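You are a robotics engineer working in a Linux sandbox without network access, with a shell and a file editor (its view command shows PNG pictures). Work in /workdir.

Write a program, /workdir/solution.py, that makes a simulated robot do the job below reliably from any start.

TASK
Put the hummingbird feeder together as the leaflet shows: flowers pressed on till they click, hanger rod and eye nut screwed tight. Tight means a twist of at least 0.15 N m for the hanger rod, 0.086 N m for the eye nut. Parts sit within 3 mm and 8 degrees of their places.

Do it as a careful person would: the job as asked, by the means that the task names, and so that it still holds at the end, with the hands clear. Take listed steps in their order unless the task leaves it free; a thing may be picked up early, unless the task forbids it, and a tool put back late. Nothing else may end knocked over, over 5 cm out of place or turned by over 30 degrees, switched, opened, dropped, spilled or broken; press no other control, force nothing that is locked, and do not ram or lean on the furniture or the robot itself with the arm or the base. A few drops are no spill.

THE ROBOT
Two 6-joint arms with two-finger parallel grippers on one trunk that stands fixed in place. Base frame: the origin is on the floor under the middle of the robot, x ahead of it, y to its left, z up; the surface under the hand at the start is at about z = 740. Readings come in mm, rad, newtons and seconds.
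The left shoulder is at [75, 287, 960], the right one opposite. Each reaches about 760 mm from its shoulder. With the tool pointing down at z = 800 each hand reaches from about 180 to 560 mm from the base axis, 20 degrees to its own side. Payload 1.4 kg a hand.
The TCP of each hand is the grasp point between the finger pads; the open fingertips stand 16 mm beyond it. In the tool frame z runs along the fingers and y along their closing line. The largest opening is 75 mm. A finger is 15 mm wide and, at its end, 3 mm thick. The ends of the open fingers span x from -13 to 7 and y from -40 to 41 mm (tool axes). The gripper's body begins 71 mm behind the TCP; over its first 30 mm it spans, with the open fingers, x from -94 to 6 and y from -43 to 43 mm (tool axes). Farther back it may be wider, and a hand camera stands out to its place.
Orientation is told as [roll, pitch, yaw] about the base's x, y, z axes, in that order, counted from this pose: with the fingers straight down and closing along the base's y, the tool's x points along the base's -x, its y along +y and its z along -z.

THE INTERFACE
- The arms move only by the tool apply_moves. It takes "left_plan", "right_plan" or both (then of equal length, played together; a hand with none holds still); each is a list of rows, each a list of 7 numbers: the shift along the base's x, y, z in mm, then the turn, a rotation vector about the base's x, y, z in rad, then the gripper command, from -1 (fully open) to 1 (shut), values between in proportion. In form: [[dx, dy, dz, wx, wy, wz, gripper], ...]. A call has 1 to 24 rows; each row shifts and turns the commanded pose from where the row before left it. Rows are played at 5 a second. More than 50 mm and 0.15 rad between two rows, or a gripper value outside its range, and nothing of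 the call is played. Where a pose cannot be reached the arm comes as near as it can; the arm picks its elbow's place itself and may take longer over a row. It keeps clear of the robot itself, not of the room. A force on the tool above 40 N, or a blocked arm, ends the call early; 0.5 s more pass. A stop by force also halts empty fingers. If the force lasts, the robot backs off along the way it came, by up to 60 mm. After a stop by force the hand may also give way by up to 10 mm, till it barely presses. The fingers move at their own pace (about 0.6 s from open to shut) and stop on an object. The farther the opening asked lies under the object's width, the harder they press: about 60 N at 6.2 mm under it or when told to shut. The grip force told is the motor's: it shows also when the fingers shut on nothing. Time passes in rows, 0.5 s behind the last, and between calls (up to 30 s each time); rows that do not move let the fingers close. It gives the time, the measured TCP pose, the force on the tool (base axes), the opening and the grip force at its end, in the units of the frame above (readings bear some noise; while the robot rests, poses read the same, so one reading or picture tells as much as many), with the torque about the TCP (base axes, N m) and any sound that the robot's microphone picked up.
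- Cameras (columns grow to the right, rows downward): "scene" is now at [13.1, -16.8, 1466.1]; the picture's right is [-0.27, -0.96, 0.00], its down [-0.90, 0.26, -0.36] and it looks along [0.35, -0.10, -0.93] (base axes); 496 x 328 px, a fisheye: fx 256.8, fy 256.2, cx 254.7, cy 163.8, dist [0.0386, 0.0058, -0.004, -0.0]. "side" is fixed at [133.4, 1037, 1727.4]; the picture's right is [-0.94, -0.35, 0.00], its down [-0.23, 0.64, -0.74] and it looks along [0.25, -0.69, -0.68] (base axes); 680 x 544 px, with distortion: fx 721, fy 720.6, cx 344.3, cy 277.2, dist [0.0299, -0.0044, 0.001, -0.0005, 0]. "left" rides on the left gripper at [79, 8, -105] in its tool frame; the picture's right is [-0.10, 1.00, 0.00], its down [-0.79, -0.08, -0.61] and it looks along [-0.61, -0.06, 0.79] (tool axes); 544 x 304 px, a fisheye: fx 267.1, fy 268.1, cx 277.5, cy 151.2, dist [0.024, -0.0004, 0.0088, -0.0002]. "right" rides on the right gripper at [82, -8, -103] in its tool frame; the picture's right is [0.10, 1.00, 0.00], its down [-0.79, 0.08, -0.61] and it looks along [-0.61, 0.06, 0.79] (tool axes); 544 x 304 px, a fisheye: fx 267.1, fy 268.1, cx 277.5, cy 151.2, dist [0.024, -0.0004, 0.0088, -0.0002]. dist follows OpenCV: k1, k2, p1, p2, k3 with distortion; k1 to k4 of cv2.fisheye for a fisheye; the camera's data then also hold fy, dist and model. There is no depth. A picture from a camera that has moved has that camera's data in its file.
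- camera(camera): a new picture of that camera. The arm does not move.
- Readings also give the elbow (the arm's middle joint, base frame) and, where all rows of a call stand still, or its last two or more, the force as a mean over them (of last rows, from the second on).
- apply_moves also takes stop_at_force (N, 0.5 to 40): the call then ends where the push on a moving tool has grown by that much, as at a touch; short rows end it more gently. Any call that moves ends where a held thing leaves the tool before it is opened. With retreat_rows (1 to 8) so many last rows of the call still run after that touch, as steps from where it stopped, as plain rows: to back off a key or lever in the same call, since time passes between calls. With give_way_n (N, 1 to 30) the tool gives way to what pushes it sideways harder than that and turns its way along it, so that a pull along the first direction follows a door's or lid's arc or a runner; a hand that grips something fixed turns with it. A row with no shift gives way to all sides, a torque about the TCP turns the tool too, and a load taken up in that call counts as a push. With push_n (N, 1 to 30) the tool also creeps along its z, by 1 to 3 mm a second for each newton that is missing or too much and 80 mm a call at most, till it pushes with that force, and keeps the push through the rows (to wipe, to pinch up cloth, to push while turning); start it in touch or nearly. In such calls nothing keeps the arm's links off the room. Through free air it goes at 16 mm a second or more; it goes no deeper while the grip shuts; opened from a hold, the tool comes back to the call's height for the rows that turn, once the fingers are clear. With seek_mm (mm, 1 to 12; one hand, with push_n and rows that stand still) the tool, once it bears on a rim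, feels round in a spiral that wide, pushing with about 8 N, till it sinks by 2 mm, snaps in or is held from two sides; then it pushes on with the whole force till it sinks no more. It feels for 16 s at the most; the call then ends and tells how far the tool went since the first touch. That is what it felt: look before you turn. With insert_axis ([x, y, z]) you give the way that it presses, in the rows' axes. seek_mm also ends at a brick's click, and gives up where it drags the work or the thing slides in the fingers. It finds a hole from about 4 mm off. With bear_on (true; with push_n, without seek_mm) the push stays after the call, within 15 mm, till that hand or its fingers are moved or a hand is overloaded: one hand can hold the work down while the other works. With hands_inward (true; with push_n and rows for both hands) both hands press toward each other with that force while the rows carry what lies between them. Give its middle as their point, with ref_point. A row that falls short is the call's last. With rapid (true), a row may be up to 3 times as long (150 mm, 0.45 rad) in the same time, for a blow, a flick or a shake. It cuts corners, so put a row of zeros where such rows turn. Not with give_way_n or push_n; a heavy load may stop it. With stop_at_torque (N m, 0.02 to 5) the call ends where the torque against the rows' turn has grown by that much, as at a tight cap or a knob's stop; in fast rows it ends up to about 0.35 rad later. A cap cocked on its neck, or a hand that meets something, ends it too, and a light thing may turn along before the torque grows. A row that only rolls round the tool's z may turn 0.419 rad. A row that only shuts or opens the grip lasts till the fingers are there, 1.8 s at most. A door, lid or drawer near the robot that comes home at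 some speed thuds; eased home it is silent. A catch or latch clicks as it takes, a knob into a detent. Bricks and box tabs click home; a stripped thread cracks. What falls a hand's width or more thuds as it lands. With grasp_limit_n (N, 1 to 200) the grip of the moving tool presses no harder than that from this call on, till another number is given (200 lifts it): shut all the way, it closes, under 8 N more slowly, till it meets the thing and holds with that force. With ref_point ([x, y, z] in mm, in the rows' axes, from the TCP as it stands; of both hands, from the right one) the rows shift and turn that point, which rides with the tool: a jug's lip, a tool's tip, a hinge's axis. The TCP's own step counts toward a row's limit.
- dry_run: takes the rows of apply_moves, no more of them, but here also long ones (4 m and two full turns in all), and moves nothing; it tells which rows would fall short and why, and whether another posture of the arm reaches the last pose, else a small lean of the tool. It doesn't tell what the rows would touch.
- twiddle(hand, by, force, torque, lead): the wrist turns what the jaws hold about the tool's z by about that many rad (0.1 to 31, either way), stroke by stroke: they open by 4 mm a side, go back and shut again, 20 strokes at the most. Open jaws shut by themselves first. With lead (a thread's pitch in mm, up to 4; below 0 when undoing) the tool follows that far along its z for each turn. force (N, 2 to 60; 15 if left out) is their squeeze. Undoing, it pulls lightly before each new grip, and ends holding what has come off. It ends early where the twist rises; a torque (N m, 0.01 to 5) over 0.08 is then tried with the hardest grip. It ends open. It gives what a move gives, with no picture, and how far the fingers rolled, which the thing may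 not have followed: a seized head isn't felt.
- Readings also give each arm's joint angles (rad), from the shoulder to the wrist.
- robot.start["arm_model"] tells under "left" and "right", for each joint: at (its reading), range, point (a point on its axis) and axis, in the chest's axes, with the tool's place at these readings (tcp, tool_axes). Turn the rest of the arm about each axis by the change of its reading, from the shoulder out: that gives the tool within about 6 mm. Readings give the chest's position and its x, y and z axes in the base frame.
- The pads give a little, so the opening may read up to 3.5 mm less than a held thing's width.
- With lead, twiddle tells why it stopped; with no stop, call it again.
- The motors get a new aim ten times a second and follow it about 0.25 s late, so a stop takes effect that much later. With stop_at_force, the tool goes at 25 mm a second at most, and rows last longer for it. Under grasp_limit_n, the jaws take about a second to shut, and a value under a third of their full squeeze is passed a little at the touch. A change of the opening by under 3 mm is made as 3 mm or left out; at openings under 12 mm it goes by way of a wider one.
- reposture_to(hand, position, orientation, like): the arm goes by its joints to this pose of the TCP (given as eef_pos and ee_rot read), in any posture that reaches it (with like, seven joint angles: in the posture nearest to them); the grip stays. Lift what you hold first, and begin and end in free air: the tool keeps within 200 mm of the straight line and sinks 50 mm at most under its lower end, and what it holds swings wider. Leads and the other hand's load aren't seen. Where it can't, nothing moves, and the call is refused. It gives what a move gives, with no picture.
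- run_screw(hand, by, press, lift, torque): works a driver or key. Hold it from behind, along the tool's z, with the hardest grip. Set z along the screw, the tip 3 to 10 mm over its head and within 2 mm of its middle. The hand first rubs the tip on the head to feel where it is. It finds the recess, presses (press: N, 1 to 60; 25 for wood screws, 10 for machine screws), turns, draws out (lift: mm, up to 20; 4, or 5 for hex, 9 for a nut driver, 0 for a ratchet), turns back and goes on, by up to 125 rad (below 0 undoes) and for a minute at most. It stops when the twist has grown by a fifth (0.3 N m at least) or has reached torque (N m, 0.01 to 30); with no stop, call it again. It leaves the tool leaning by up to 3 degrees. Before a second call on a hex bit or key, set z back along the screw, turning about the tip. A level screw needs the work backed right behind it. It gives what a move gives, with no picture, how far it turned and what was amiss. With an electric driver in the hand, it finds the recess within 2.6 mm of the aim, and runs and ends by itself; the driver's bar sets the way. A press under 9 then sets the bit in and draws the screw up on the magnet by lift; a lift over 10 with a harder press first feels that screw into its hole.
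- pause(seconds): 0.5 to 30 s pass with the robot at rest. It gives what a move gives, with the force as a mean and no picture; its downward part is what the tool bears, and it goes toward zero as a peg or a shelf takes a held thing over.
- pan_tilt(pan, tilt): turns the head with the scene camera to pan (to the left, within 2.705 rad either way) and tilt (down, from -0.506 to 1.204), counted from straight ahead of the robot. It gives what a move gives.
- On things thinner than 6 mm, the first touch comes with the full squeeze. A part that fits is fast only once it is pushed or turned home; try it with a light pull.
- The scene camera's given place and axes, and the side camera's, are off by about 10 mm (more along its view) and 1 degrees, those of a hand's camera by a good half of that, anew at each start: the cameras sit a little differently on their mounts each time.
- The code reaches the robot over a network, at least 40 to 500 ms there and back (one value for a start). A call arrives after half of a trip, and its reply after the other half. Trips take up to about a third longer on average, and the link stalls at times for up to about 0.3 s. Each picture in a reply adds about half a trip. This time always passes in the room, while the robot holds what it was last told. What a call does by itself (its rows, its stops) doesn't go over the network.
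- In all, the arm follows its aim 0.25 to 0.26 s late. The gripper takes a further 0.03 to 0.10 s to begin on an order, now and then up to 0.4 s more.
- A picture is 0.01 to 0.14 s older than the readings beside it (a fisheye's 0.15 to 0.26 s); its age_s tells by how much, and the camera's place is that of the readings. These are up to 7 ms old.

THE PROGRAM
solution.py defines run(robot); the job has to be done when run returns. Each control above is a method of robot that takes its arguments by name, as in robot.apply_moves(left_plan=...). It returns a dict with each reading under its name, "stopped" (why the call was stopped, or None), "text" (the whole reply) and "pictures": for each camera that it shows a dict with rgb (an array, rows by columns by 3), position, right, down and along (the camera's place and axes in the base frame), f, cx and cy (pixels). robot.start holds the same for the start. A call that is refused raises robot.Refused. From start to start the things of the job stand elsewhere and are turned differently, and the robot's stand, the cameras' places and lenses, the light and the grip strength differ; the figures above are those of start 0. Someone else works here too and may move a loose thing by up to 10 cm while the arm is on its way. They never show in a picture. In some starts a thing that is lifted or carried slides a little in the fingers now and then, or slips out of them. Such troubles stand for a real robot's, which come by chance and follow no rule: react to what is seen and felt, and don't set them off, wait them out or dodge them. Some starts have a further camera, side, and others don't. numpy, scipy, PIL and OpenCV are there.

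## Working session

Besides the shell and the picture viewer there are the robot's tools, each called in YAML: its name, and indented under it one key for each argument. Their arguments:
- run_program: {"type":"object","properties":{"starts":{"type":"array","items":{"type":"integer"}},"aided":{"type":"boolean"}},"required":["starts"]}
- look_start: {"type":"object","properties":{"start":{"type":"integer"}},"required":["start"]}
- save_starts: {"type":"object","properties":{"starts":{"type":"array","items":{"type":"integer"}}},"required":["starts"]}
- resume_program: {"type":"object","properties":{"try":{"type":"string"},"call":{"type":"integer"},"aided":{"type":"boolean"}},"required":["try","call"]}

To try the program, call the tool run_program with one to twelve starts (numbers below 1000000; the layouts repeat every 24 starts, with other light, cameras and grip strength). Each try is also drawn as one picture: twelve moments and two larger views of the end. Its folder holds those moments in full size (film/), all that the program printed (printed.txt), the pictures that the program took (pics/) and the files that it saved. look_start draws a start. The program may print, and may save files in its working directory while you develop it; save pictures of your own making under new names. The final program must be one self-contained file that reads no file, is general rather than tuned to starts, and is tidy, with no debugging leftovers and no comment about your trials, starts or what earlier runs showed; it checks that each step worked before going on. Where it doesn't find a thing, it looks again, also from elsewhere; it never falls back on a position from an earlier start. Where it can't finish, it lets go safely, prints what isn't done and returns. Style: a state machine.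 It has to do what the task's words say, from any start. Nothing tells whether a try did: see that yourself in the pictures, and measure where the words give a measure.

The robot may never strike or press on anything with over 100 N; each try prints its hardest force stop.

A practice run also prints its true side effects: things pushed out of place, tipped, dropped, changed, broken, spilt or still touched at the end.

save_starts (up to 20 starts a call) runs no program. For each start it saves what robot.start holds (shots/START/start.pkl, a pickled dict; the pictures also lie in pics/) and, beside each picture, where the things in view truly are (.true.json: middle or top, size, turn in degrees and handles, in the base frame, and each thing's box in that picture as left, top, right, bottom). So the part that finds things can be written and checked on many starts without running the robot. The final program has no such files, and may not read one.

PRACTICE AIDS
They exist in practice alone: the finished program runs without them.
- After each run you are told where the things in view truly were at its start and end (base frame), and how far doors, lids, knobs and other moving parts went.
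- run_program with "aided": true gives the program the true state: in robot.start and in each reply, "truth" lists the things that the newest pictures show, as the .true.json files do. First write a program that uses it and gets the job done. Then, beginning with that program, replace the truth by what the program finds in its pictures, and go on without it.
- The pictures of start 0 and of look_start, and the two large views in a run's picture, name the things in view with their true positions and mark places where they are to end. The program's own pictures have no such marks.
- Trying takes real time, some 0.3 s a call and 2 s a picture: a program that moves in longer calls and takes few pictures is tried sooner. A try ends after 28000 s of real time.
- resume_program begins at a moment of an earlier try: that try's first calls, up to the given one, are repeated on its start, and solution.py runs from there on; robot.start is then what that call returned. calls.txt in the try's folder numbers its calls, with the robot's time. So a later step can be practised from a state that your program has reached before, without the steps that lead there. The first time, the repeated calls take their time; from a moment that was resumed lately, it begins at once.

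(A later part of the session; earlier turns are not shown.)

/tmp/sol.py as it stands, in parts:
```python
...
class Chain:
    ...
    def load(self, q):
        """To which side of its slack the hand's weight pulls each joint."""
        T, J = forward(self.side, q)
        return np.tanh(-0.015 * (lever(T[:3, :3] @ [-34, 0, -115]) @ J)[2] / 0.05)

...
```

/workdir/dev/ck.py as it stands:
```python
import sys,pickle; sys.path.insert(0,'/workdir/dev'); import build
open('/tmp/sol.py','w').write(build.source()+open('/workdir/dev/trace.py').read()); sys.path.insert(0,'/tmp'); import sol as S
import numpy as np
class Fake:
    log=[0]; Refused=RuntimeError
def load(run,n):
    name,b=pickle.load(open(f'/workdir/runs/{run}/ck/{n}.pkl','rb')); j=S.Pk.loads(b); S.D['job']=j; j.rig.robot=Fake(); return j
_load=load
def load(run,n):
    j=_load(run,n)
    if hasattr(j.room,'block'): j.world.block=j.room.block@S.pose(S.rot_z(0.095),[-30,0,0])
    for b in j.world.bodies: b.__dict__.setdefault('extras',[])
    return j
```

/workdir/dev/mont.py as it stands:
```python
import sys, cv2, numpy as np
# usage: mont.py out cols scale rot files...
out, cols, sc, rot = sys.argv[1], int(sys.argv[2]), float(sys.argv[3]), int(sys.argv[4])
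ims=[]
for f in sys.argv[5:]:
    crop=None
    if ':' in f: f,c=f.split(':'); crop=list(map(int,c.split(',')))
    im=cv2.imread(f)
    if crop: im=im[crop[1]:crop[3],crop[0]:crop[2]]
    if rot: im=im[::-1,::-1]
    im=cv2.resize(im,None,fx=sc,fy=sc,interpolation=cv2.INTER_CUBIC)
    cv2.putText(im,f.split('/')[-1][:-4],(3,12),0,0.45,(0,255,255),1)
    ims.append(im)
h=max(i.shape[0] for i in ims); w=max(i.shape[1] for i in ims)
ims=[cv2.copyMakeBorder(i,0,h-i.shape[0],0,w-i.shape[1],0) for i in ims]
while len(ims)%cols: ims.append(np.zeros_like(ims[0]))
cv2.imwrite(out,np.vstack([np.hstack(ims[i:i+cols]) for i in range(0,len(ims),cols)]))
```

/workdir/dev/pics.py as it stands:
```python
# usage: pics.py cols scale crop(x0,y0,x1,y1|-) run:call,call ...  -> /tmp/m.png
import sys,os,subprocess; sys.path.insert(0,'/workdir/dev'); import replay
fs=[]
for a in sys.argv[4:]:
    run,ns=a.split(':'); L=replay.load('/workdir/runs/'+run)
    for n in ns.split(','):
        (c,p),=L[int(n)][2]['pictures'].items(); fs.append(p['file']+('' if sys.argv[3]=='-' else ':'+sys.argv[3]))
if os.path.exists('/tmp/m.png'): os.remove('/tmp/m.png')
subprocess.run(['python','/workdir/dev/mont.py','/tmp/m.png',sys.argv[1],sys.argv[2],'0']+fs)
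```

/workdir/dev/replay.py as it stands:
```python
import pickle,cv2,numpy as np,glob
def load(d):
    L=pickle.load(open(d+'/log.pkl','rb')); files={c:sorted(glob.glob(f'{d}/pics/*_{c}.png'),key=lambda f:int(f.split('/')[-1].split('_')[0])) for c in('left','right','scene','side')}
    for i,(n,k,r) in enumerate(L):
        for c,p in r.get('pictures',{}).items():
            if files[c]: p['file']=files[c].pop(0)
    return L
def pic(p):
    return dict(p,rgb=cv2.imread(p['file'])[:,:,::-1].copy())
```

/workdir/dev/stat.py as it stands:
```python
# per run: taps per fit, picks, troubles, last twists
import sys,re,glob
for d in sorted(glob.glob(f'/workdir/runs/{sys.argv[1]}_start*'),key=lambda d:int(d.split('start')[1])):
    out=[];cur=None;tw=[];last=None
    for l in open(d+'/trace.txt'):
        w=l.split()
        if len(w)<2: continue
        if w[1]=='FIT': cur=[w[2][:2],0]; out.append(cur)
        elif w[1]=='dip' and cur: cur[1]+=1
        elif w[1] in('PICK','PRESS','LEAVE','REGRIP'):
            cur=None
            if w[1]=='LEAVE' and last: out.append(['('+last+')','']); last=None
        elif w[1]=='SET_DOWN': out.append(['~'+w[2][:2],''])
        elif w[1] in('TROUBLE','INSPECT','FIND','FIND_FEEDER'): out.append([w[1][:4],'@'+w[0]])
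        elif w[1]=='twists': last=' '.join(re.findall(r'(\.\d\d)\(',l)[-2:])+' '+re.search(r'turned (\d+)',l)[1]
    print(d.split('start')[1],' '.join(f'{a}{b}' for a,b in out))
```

```bash
cd /workdir; python dev/stat.py 032; awk '$1>=100 && $1<=185' runs/032_start114/trace.txt | cut -c1-200 | head -90
```

```text
11 ~di ri1 ~co co1 fl1 ~fl fl1 fl1 fl1 ~fl fl1 INSP@333 ~ro ro1 (.29 .33 38) gu2 mo1 INSP@591 ~nu INSP@615 ~nu nu1 (.21 .21 38)
22 ~di ri1 co16 TROU@293 fl1 ~fl fl1 fl1 TROU@431 fl1 fl3 INSP@511 ~ro TROU@560 ro1 (.34 .36 39) gu1 mo1 ~nu ~nu nu1 (.24 .23 38)
33 ~fl ~di ri1 co1 fl1 fl1 fl1 ~fl fl1 ~fl fl1 INSP@339 ~ro ro1 (.30 .34 38) gu1 mo1 INSP@616 TROU@624 ~nu FIND@656 INSP@660 ~nu nu1 (.14 .25 38)
73 ~co ~di ri1 co0 TROU@116 co1 fl1 fl1 fl1 INSP@244 ~fl fl1 ~fl fl1 ~ro ro1 (.33 .34 39) gu1 ~mo mo1 ~nu ~nu nu1 (.22 .27 38)
82 ~di ri1 co1 fl1 ~fl fl1 fl1 fl1 fl1 INSP@277 ~ro ro1 (.31 .32 38) gu1 INSP@492 ~mo mo1 ~nu ~nu TROU@586 FIND@590 ~nu nu1 (.18 .23 38)
88 ~di ri1 TROU@94 co6 fl1 ~fl fl4 fl1 fl1 fl2 ~ro ro1 (.29 .29 40) gu1 mo1 INSP@682 INSP@703 ~nu ~nu nu1 (.24 .22 39)
91 ~di ri1 co1 fl1 fl1 fl1 fl1 fl1 INSP@275 ~ro ro1 (.33 .34 39) ~gu gu1 mo0 TROU@523 ~mo mo1 ~nu nu1 (.24 .21 38)
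114 ~di ri1 co1 ~fl fl2 TROU@175 TROU@194 TROU@212 TROU@229 TROU@248 TROU@265 TROU@283 TROU@302 TROU@320 TROU@340 TROU@363 TROU@382
123 ~di ri1 co2 fl1 INSP@157 ~fl fl1 fl1 ~fl fl1 fl1 ~ro ro1 (.32 .30 38) gu1 ~mo mo1 ~nu nu1 (.23 .23 38)
158 ~fl ~di ri1 co1 fl1 TROU@163 fl1 ~fl fl2 ~fl fl1 fl1 ~ro ro1 (.30 .32 38) gu1 ~mo mo1 ~nu ~nu nu1 (.23 .27 38)
164 ~fl ~di ri1 co1 TROU@130 fl1 fl1 TROU@205 ~fl fl1 fl1 ~fl fl1 ~ro ro1 (.33 .30 38) gu1 mo1 ~nu ~nu nu1 (.25 .23 38)
189 ~co ~fl ~di ri0 TROU@116 ri1 co2 fl1 fl1 fl1 ~fl fl1 INSP@330 INSP@345 ~fl fl1 INSP@399 ~ro ro1 (.29 .31 38) gu1 mo1 ~nu nu1 (.29 .26 38)
 100   dip rel -2.02 -3.57 h 63.64 tilt 17 25 [-1.1, -2.3, 0.1]
 101   glide [ 0.4  1.1 -1.4] rel -2.64 -5.07 h 35.25 tilt 9 15 [2.4, 6.0, 8.0]
 101 LEAVE cove t=161 
 102   fingers 37.8 38.0 0.1 rel -2.64 -5.07 h 35.25 tilt 9 15
 104   look right 0.1s ring:0.82/200/4.4 dish:0.25/41/1.0X cove:0.68/53/3.6 +2   rel -1.11 -0.90 h 35.76 tilt 2 -1
 104 PICK flow1 t=165 right rest 0 hold [ 0.   0.  17.5] lean 0.30 cant 0.00 cost 0.3 
 108   look right 0.1s flow1:0.67/81/2.1 +6   
 111   look right 0.1s flow1:0.85/96/2.1 +5   
 113   look right 0.1s flow1:0.82/96/1.4 +5   
 115   look right 0.1s flow1:0.83/96/1.3 +5   
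 117   look right 0.1s flow1:0.82/96/1.2 +5   
 118   glide [-4.1 -2.5 -7.1]  [-4.2, -0.7, 0.8]
 119   look right 0.1s flow1:0.80/106/1.3 +5   
 120   settled [ 1.  -0.2 -0.2 -1.3  0.8 -1.4] 
 121   fingers 0.0 25.5 36.7 
 122   glide [0.1 0.3 6.9]  [-1.2, 0.8, -2.7]
 123   look right 0.1s flow1:0.83/70/0.7 +5  inhand [ 2.3  0.  20.2] [-272.2    2.4 -962.2] 
 123 SET_DOWN flow1 t=191 
 123   berth [ 470 -140] [ 2.5  1.  -9.6]
 125   look right 0.1s flow1:0.79/70/0.7 +6  inhand [ 2.2  0.  20.3] [-263.7    5.8 -964.6] 
 126   settled [ 0.5  0.6 -0.1  2.4 -1.2 -0.7] 
 127   glide [ 0.4  0.5 -1.7]  [-0.7, -0.4, 2.7]
 128   fingers 40.0 39.6 0.1 
 130   look right 0.1s flow1:0.83/92/0.3 +6   
 130 PICK flow1 t=204 right rest None hold [ 0.   0.  17.5] lean 0.00 cant 0.00 cost 0.0 
 132   look right 0.1s flow1:0.80/71/1.0 +4   
 135   look right 0.1s flow1:0.84/79/0.7 +5   
 136   glide [-1.4 -0.3 -0.8]  [0.4, -0.2, 2.5]
 137   look right 0.1s flow1:0.79/93/0.5 +5   
 138   settled [-0.5  0.1 -0.2  2.4 -2.6  1.4] 
 139   fingers 0.0 25.8 37.3 
 140   glide [-0.6 -0.1  2.7]  [0.3, -0.4, -2.3]
 141   look right 0.1s flow1:0.81/56/0.7 +5  inhand [ 0.8 -0.1 23. ] [   9.3   12.7 -999.9] 
 141 FIT flow1 t=218 
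 144   look right 0.6s cove:0.77/58/1.8 flow1:0.82/55/0.6 +3  inhand [ 0.7  0.  23. ] [  12.7    8.9 -999.9] rel 3.18 -1.20 h 28.17 tilt 4 -3
 147   look right 0.1s cove:0.82/53/0.6 flow1:0.75/56/1.8 +3  inhand [ 1.1 -0.1 22.1] [  70.4   25.9 -997.2] rel -1.62 -2.17 h 20.49 tilt -13 -53
 156   settled [  0.6   1.    2.8 -14.8 -20.1  -1.1] rel 0.23 0.24 h 15.58 tilt 20 -15
 157   dip rel 0.00 0.24 h 14.35 tilt 21 -14 [-1.1, 0.0, 1.9]
 158   look right 0.1s cove:0.77/62/1.0 flow1:0.75/54/1.1 +2  inhand [ 1.4 -0.1 21.5] [  81.6   31.8 -996.2] rel -0.16 0.29 h 15.02 tilt 14 -26
 159   glide [-0.8 -1.1 -2.9] rel 0.84 1.38 h 22.93 tilt -1 -14 [-3.9, -6.3, -0.1]
 160   look right 0.1s cove:0.86/46/1.7 flow1:0.82/51/1.5 +2  inhand [ 1.2  0.  22.4] [  10.4   19.2 -999.8] rel 1.39 1.14 h 21.52 tilt 11 57
 168   settled [  -0.5   -0.6   -1.3   -4.2   -9.5 -160.7] rel 1.34 1.04 h 19.67 tilt 10 -3
 169   dip rel -0.43 -2.17 h 9.79 tilt 22 14 [-1.7, -2.7, 0.9]
 170   glide [ 0.3 -0.7  0.2] rel -0.59 -1.57 h 7.35 tilt -4 4 [3.8, 6.2, 1.1]
 170 PRESS flow1 t=261 
 171   push 10 rel -1.37 -1.85 h 5.53 tilt -4 4 [1.8, 2.0, 8.5]
 172   push 16 rel -2.17 -1.69 h 4.84 tilt -2 4 [3.3, 2.9, 16.0]
 173   push 22 rel -3.76 -0.81 h 4.37 tilt -1 4 [2.6, 1.8, 19.1]
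 174   push 28 rel -5.56 -1.48 h 2.43 tilt 5 9 [2.0, 1.9, 25.1]
 175 TROUBLE Trouble('the flower does not click')
 175 RECOVER flow1 t=269 
 177   fingers 40.0 39.8 0.0 rel -2.59 -0.29 h 7.17 tilt -5 6
 178   glide [-1.7  2.4  2. ] rel -2.59 -0.29 h 7.17 tilt -5 6 [0.0, 0.5, -2.1]
 179   look right 0.0s  +1   rel -3.04 0.24 h 7.27 tilt -5 5
 179 REGRIP flow1 t=275 
 182   look right 0.1s cove:0.52/29/4.5 flow1:0.65/71/5.5X +1   rel -2.85 0.41 h 7.26 tilt -5 4
 185   look right 0.1s cove:0.74/51/2.7 flow1:0.20/81/2.4X +1   rel -2.82 0.48 h 7.24 tilt -5 5
```

```bash
cd /workdir && python dev/pics.py 3 1 - 032_start114:144,147,158,160,179,185; awk '$1>=34 && $1<=104' runs/032_start114/trace.txt | cut -c1-200 | grep -v "settled\|fingers" | tail -32; python - <<'EOF'
import pickle,numpy as np
L=pickle.load(open('/workdir/runs/032_start114/log.pkl','rb'))
for n in range(142,179):
    r=L[n][2]
    if 'right_eef_pos' in r: print(n,r['right_eef_pos'],r['right_ee_rot'],r['right_joint angles'],r['right_force'],r['right_moment'])
EOF
```

```text
  49   look left 0.1s dish:0.73/80/1.7 +4  inhand [13.4  0.  65.5] [-195.7   -0.7 -980.7] 
  52   glide [ 0.4 -0.4 -2.4]  [-2.4, 3.2, 2.2]
  55   look left 0.1s dish:0.60/93/0.8 +4   
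  55 PICK ring t=84 left rest None hold [-35.3  85.3  15.4] lean 0.00 cant 0.00 cost 0.0 
  57   look left 0.1s ring:0.89/301/0.8 +3   
  60   look left 0.0s ring:0.88/283/1.2 +3   
  61   glide [-1.1 -0.4  0.2]  [-0.7, -0.7, 2.5]
  62   look left 0.0s ring:0.88/268/1.1 +1   
  66   glide [ 0.8 -0.   1.1]  [0.5, 0.4, -2.4]
  67   look left 0.1s ring:0.92/259/1.4 +3  inhand [ -7.1 -92.3  23.2] [    0.9     0.8 -1000. ] 
  67 FIT ring t=101 
  69   look left 0.1s ring:0.90/255/0.2 dish:0.64/89/1.4 +4  inhand [ -7.1 -92.3  23.2] [    0.5    -0.8 -1000. ] rel -2.85 -0.86 h 87.72 tilt 3 -1
  72   look left 0.2s ring:0.84/257/0.2 dish:0.81/89/0.5 +4  inhand [ -7.1 -92.3  23.2] [    0.5    -1.3 -1000. ] rel 1.55 -1.57 h 42.59 tilt -3 1
  74   dip rel -3.83 1.96 h 28.64 tilt 30 -25 [-1.8, 0.4, 1.1]
  75   glide [-0.4  0.1 -1.8] rel -3.06 1.68 h 23.40 tilt -3 0 [3.0, -2.3, 1.0]
  75 LEAVE ring t=118 
  78   look left 0.1s ring:0.84/247/0.9 dish:0.70/77/1.5 +4   rel -1.91 0.37 h 24.23 tilt -1 2
  78 PICK cove t=122 right rest None hold [ 0.  0. 16.] lean 0.00 cant 0.00 cost 0.0 
  82   look right 0.1s cove:0.81/78/1.5 +4   
  85   look right 0.1s cove:0.79/81/1.2 +3   
  86   glide [ 0.1  0.5 -0.1]  [0.0, -1.5, 1.6]
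  87   look right 0.1s cove:0.79/75/0.8 +3   
  91   glide [-0.1 -0.   1.2]  [0.2, -0.4, -2.7]
  92   look right 0.1s cove:0.77/74/0.9 +3  inhand [-0.2  0.1 23.9] [  12.7    0.7 -999.9] 
  92 FIT cove t=145 
  94   look right 0.1s cove:0.75/51/0.4 ring:0.87/178/1.6 dish:0.83/65/0.4 +4  inhand [-0.1  0.1 23.6] [  12.8    1.8 -999.9] 
  97   look right 0.1s ring:0.79/93/1.0 cove:0.82/53/0.2 dish:0.00/11/0.0X +2  inhand [-0.   0.1 23.6] [  12.7    2.9 -999.9] rel -0.43 0.44 h 81.12 tilt -1 -1
 100   dip rel -2.02 -3.57 h 63.64 tilt 17 25 [-1.1, -2.3, 0.1]
 101   glide [ 0.4  1.1 -1.4] rel -2.64 -5.07 h 35.25 tilt 9 15 [2.4, 6.0, 8.0]
 101 LEAVE cove t=161 
 104   look right 0.1s ring:0.82/200/4.4 dish:0.25/41/1.0X cove:0.68/53/3.6 +2   rel -1.11 -0.90 h 35.76 tilt 2 -1
 104 PICK flow1 t=165 right rest 0 hold [ 0.   0.  17.5] lean 0.30 cant 0.00 cost 0.3 
142 [428.9, -42.4, 839.2] [0.014, -0.057, 0.929] [0.627, 0.922, 0.0, 1.04, 1.127, 1.539, -0.302] [-0.5, -1.1, 0.7] [-0.01, -0.01, 0.0]
143 [343.8, 63.0, 832.6] [-0.002, -0.064, 1.604] [0.951, 0.942, 0.0, 1.028, 1.119, 1.534, -0.651] [-0.5, -1.4, 1.4] [-0.05, 0.0, -0.04]
145 [340.9, 64.3, 832.7] [-0.004, -0.061, 1.608] [0.96, 0.941, 0.0, 1.031, 1.119, 1.538, -0.646] [4.3, 5.0, -0.3] [0.02, 0.03, 0.07]
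146 [339.0, 62.5, 824.1] [-0.005, -0.052, 1.604] [0.962, 0.942, 0.0, 1.063, 1.091, 1.543, -0.642] [-0.6, -0.6, 1.4] [0.01, 0.07, 0.08]
148 [340.7, 64.2, 819.8] [0.026, -0.014, 1.606] [0.962, 1.028, 0.0, 0.927, 1.194, 1.541, -0.644] [-5.0, -5.6, 0.3] [0.02, -0.01, 0.02]
149 [343.1, 65.5, 821.2] [0.024, -0.019, 1.644] [0.96, 1.028, 0.0, 0.92, 1.196, 1.539, -0.684] [0.0, -0.7, 0.4] [-0.03, 0.02, -0.03]
150 [342.2, 65.6, 820.9] [0.031, -0.024, 1.628] [0.958, 1.028, 0.0, 0.92, 1.196, 1.531, -0.67] [0.8, 0.4, 0.0] [-0.03, -0.04, 0.04]
151 [342.2, 65.7, 822.0] [0.03, -0.023, 1.622] [0.958, 1.028, 0.0, 0.916, 1.199, 1.532, -0.663] [-2.6, -4.7, -0.7] [0.05, 0.0, 0.02]
152 [342.7, 65.2, 822.1] [0.029, -0.023, 1.628] [0.958, 1.026, 0.0, 0.916, 1.199, 1.532, -0.67] [-3.5, -3.5, -1.2] [0.03, -0.03, 0.01]
153 [342.9, 66.0, 821.9] [0.03, -0.026, 1.635] [0.958, 1.028, 0.0, 0.916, 1.197, 1.531, -0.677] [0.1, 0.3, -0.1] [-0.01, -0.04, -0.06]
154 [343.2, 65.9, 823.0] [0.028, -0.026, 1.62] [0.956, 1.026, 0.0, 0.911, 1.199, 1.532, -0.663] [-2.2, -4.1, -0.5] [0.03, 0.0, 0.02]
155 [342.0, 63.7, 816.1] [0.033, -0.01, 1.602] [0.956, 1.044, 0.0, 0.911, 1.199, 1.538, -0.646] [-0.8, -2.3, 0.2] [0.02, -0.01, 0.07]
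156 [342.7, 64.3, 819.8] [0.029, -0.016, 1.602] [0.956, 1.037, 0.0, 0.909, 1.201, 1.538, -0.648] [0.2, 0.9, -3.3] [-0.01, 0.01, 0.04]
157 [342.0, 65.0, 817.0] [0.031, -0.014, 1.606] [0.958, 1.04, 0.0, 0.911, 1.197, 1.538, -0.648] [-1.1, 0.0, 1.9] [-0.04, 0.05, 0.01]
159 [341.7, 66.2, 824.6] [0.019, 0.0, 1.6] [0.967, 1.047, 0.0, 0.871, 1.234, 1.557, -0.635] [-3.9, -6.3, -0.1] [0.08, 0.0, 0.04]
161 [342.3, 64.6, 826.8] [-0.014, -0.054, 1.675] [0.965, 0.942, 0.0, 1.052, 1.096, 1.546, -0.709] [4.3, 5.6, 0.0] [-0.07, -0.04, -0.05]
162 [341.0, 65.4, 822.8] [0.005, -0.065, 1.74] [0.965, 0.946, 0.0, 1.059, 1.094, 1.522, -0.775] [-3.4, -4.3, -0.5] [-0.01, -0.04, -0.04]
163 [341.9, 66.6, 823.1] [0.005, -0.068, 1.766] [0.965, 0.948, 0.0, 1.056, 1.094, 1.518, -0.801] [0.3, 0.2, 0.1] [0.0, -0.02, -0.03]
164 [342.0, 65.8, 822.7] [0.004, -0.065, 1.758] [0.965, 0.948, 0.0, 1.056, 1.096, 1.522, -0.792] [-1.2, -2.5, -0.5] [0.08, 0.0, 0.0]
165 [342.1, 66.4, 822.9] [0.004, -0.066, 1.759] [0.965, 0.948, 0.0, 1.056, 1.093, 1.52, -0.794] [-0.1, 0.6, -0.2] [-0.02, -0.01, -0.03]
166 [341.2, 65.9, 823.0] [0.005, -0.065, 1.747] [0.965, 0.948, 0.0, 1.056, 1.096, 1.522, -0.782] [-0.8, -2.6, -1.4] [0.05, 0.06, 0.04]
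167 [341.8, 65.6, 823.2] [0.002, -0.061, 1.753] [0.965, 0.948, 0.0, 1.056, 1.096, 1.527, -0.785] [-0.8, -0.3, -0.2] [0.08, 0.01, -0.04]
168 [342.4, 66.0, 823.2] [0.002, -0.063, 1.768] [0.965, 0.948, 0.0, 1.056, 1.094, 1.525, -0.801] [-0.6, -0.4, -0.6] [0.03, -0.02, 0.01]
169 [340.5, 63.3, 812.8] [0.018, -0.049, 1.766] [0.965, 0.969, 0.0, 1.059, 1.093, 1.524, -0.801] [-1.7, -2.7, 0.9] [0.01, 0.01, -0.01]
170 [342.3, 62.8, 812.3] [-0.007, -0.059, 1.614] [0.956, 0.96, 0.0, 1.079, 1.054, 1.539, -0.656] [3.8, 6.2, 1.1] [-0.08, 0.04, 0.04]
171 [339.6, 64.1, 810.4] [-0.001, -0.061, 1.618] [0.962, 0.958, 0.0, 1.087, 1.045, 1.536, -0.656] [1.8, 2.0, 8.5] [-0.1, -0.01, -0.01]
172 [338.1, 64.5, 809.3] [0.001, -0.061, 1.62] [0.963, 0.96, 0.0, 1.089, 1.044, 1.532, -0.656] [3.3, 2.9, 16.0] [-0.09, 0.11, -0.01]
173 [336.3, 65.0, 808.0] [0.005, -0.059, 1.623] [0.967, 0.963, 0.0, 1.089, 1.045, 1.531, -0.654] [2.6, 1.8, 19.1] [-0.16, 0.02, 0.0]
174 [334.2, 64.0, 805.5] [0.012, -0.054, 1.623] [0.969, 0.967, 0.0, 1.091, 1.047, 1.529, -0.654] [2.0, 1.9, 25.1] [-0.19, 0.0, 0.02]
175 [339.3, 64.4, 811.8] [-0.003, -0.056, 1.62] [0.963, 0.96, 0.0, 1.079, 1.054, 1.539, -0.656] [1.0, 1.1, 4.3] [-0.04, -0.01, 0.02]
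176 [339.8, 63.6, 812.2] [-0.005, -0.054, 1.62] [0.962, 0.96, 0.0, 1.079, 1.056, 1.541, -0.656] [0.1, 0.6, 1.7] [0.02, 0.0, 0.03]
177 [339.8, 63.6, 812.2] [-0.005, -0.054, 1.62] [0.963, 0.96, 0.0, 1.079, 1.056, 1.541, -0.656] [0.7, 0.7, -0.4] [0.0, 0.03, 0.02]
178 [342.0, 59.9, 855.0] [-0.005, -0.052, 1.614] [0.955, 0.92, 0.0, 0.983, 1.196, 1.543, -0.658] [0.0, 0.5, -2.1] [0.01, -0.03, 0.01]
```

View /tmp/m.png

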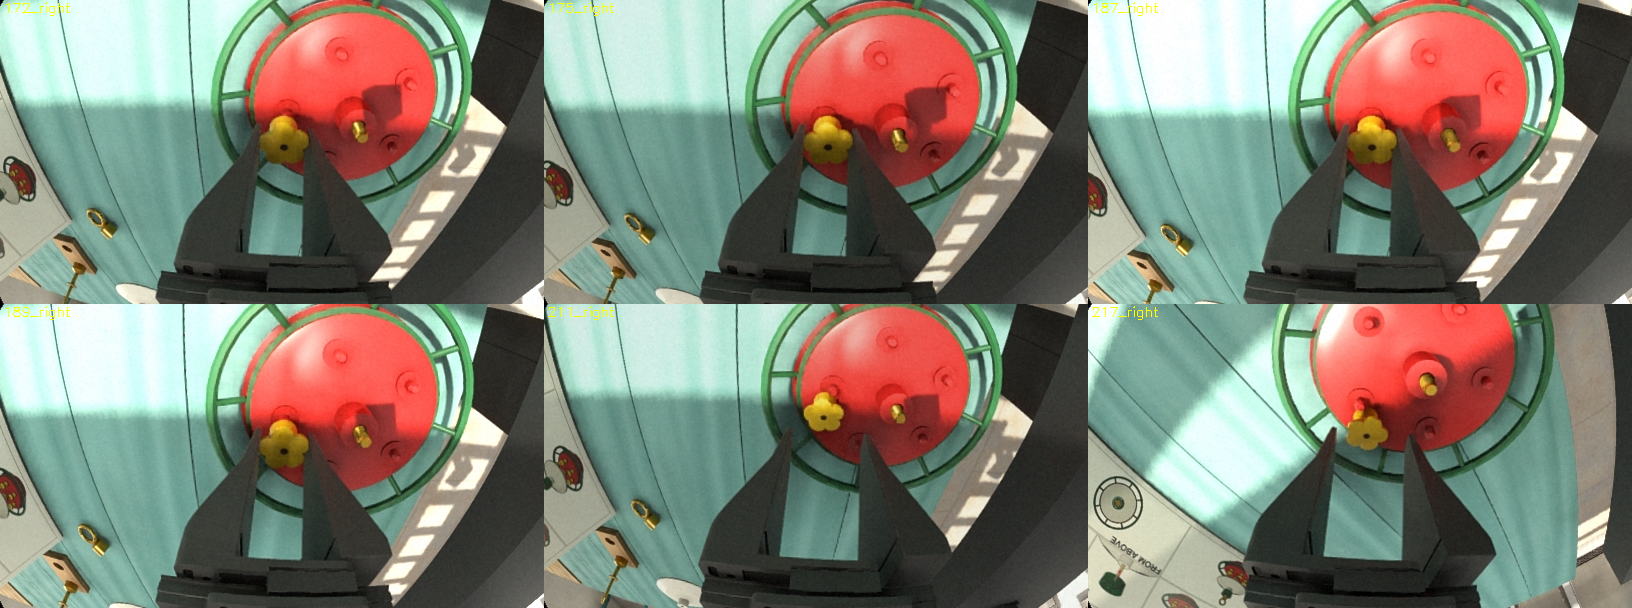

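```bash
cd /workdir && python dev/pics.py 4 4 235,85,335,180 032_start114:144,147,158,160,179,182,185,141; cat dev/ovl.py dev/again.py
```

```text
# usage: ovl.py out half scale run:call:name[:bodyidx] ...   overlay of the model at a checkpoint on its newest picture
import sys,glob,json,cv2,pickle; sys.path.insert(0,'/workdir/dev')
from ck import *
def getview(j,run,n):
    L=pickle.load(open(f'/workdir/runs/{run}/log.pkl','rb'))
    import replay
    L=replay.load(f'/workdir/runs/{run}'); base=getattr(getview,'base',0); i=n-base
    while L[i][0]!='camera': i-=1
    (c,p),=L[i][2]['pictures'].items(); p=replay.pic(p)
    return j.sight.view(c,p,j.arms[c].opening if c in S.SIDES else None)
def draw(j,v,b,half,sc):
    cam=j.world.camera_frame(v); T,H=j.world.relative(cam,j.world.body_frame(b))
    f=j.sight.fit(v,cam[0],b,T,H@j.world.P@H.T+np.diag([.3]*3+[1e-4]*3)); T=S.nudged(T,f.step)
    c=v.project(S.act(T,b.kind.middle)); x0,y0=(c-half).astype(int)
    im=cv2.warpAffine(np.uint8(v.rgb[:,:,::-1]),np.float32([[sc,0,-x0*sc],[0,sc,-y0*sc]]),(2*half*sc,2*half*sc),flags=cv2.INTER_CUBIC)
    for p,m,bd in zip(v.project(S.act(T,f.line.points)),f.matched,f.line.border):
        cv2.circle(im,tuple(((p-[x0,y0])*sc).round().astype(int)),1,((0,255,0) if bd else (255,255,0)) if m>0.4 else ((0,0,255) if bd else (255,0,255)),-1)
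    cv2.putText(im,'%.2f'%f.score,(3,14),0,0.5,(0,255,255),1); return im
if __name__=='__main__':
    half,sc=int(sys.argv[2]),int(sys.argv[3]); ims=[]
    for a in sys.argv[4:]:
        run,n,k=a.split(':'); j=load(run,int(n)); ims.append(draw(j,getview(j,run,int(n)),j.world.bodies[int(k)],half,sc))
    cols=min(len(ims),3)
    while len(ims)%cols: ims.append(ims[0]*0)
    cv2.imwrite(sys.argv[1],np.vstack([np.hstack(ims[i:i+cols]) for i in range(0,len(ims),cols)]))
# re-runs the program from a checkpoint on the logged replies (tolerant of differing call counts); prints its trace
import sys,os; sys.path.insert(0,'/workdir/dev')
from ovl import *
import replay
class End(Exception): pass
class Again:
    Refused=RuntimeError
    def __init__(s,run,n,last): s.L=replay.load('/workdir/runs/'+run); s.i=n; s.last=last; s.grip=None
    log=property(lambda s:range(s.i+1))
    def slim(s,r): return r
    def step(s):
        s.i+=1
        if s.i>s.last: raise End
        return s.L[s.i][2]
    def camera(s,camera):
        j=S.D['job']
        while s.L[s.i+1][0]!='camera':
            j.rig.reading=r=s.step()
            for x in S.SIDES: j.world.follow(x,S.joints_read(x,r))
        r=s.step(); return dict(r,pictures={k:replay.pic(p) for k,p in r['pictures'].items()})
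    def move(s,**kw):
        j=S.D['job']; nxt=s.L[s.i+1]
        if 'grasp_limit_n' in kw:
            while 'grasp_limit_n' not in s.L[s.i+1][1]: s.step()
        elif nxt[0]=='camera' or 'grasp_limit_n' in nxt[1]: return j.rig.reading
        return s.step()
    apply_moves=reposture_to=pan_tilt=move
def again(run,n,last,state=None,prep=None):
    os.makedirs('/tmp/ag',exist_ok=True); os.chdir('/tmp/ag')
    name=pickle.load(open(f'/workdir/runs/{run}/ck/{n}.pkl','rb'))[0]; j=load(run,n); j.rig.robot=Again(run,n,last); S.D['out'].clear()
    if prep: prep(j)
    j.survey=getattr(j,state or name)
    try: j.run()
    except End: pass
    return j
if __name__=='__main__':
    again(sys.argv[1],int(sys.argv[2]),int(sys.argv[3])); print('\n'.join(S.D['out']))
```

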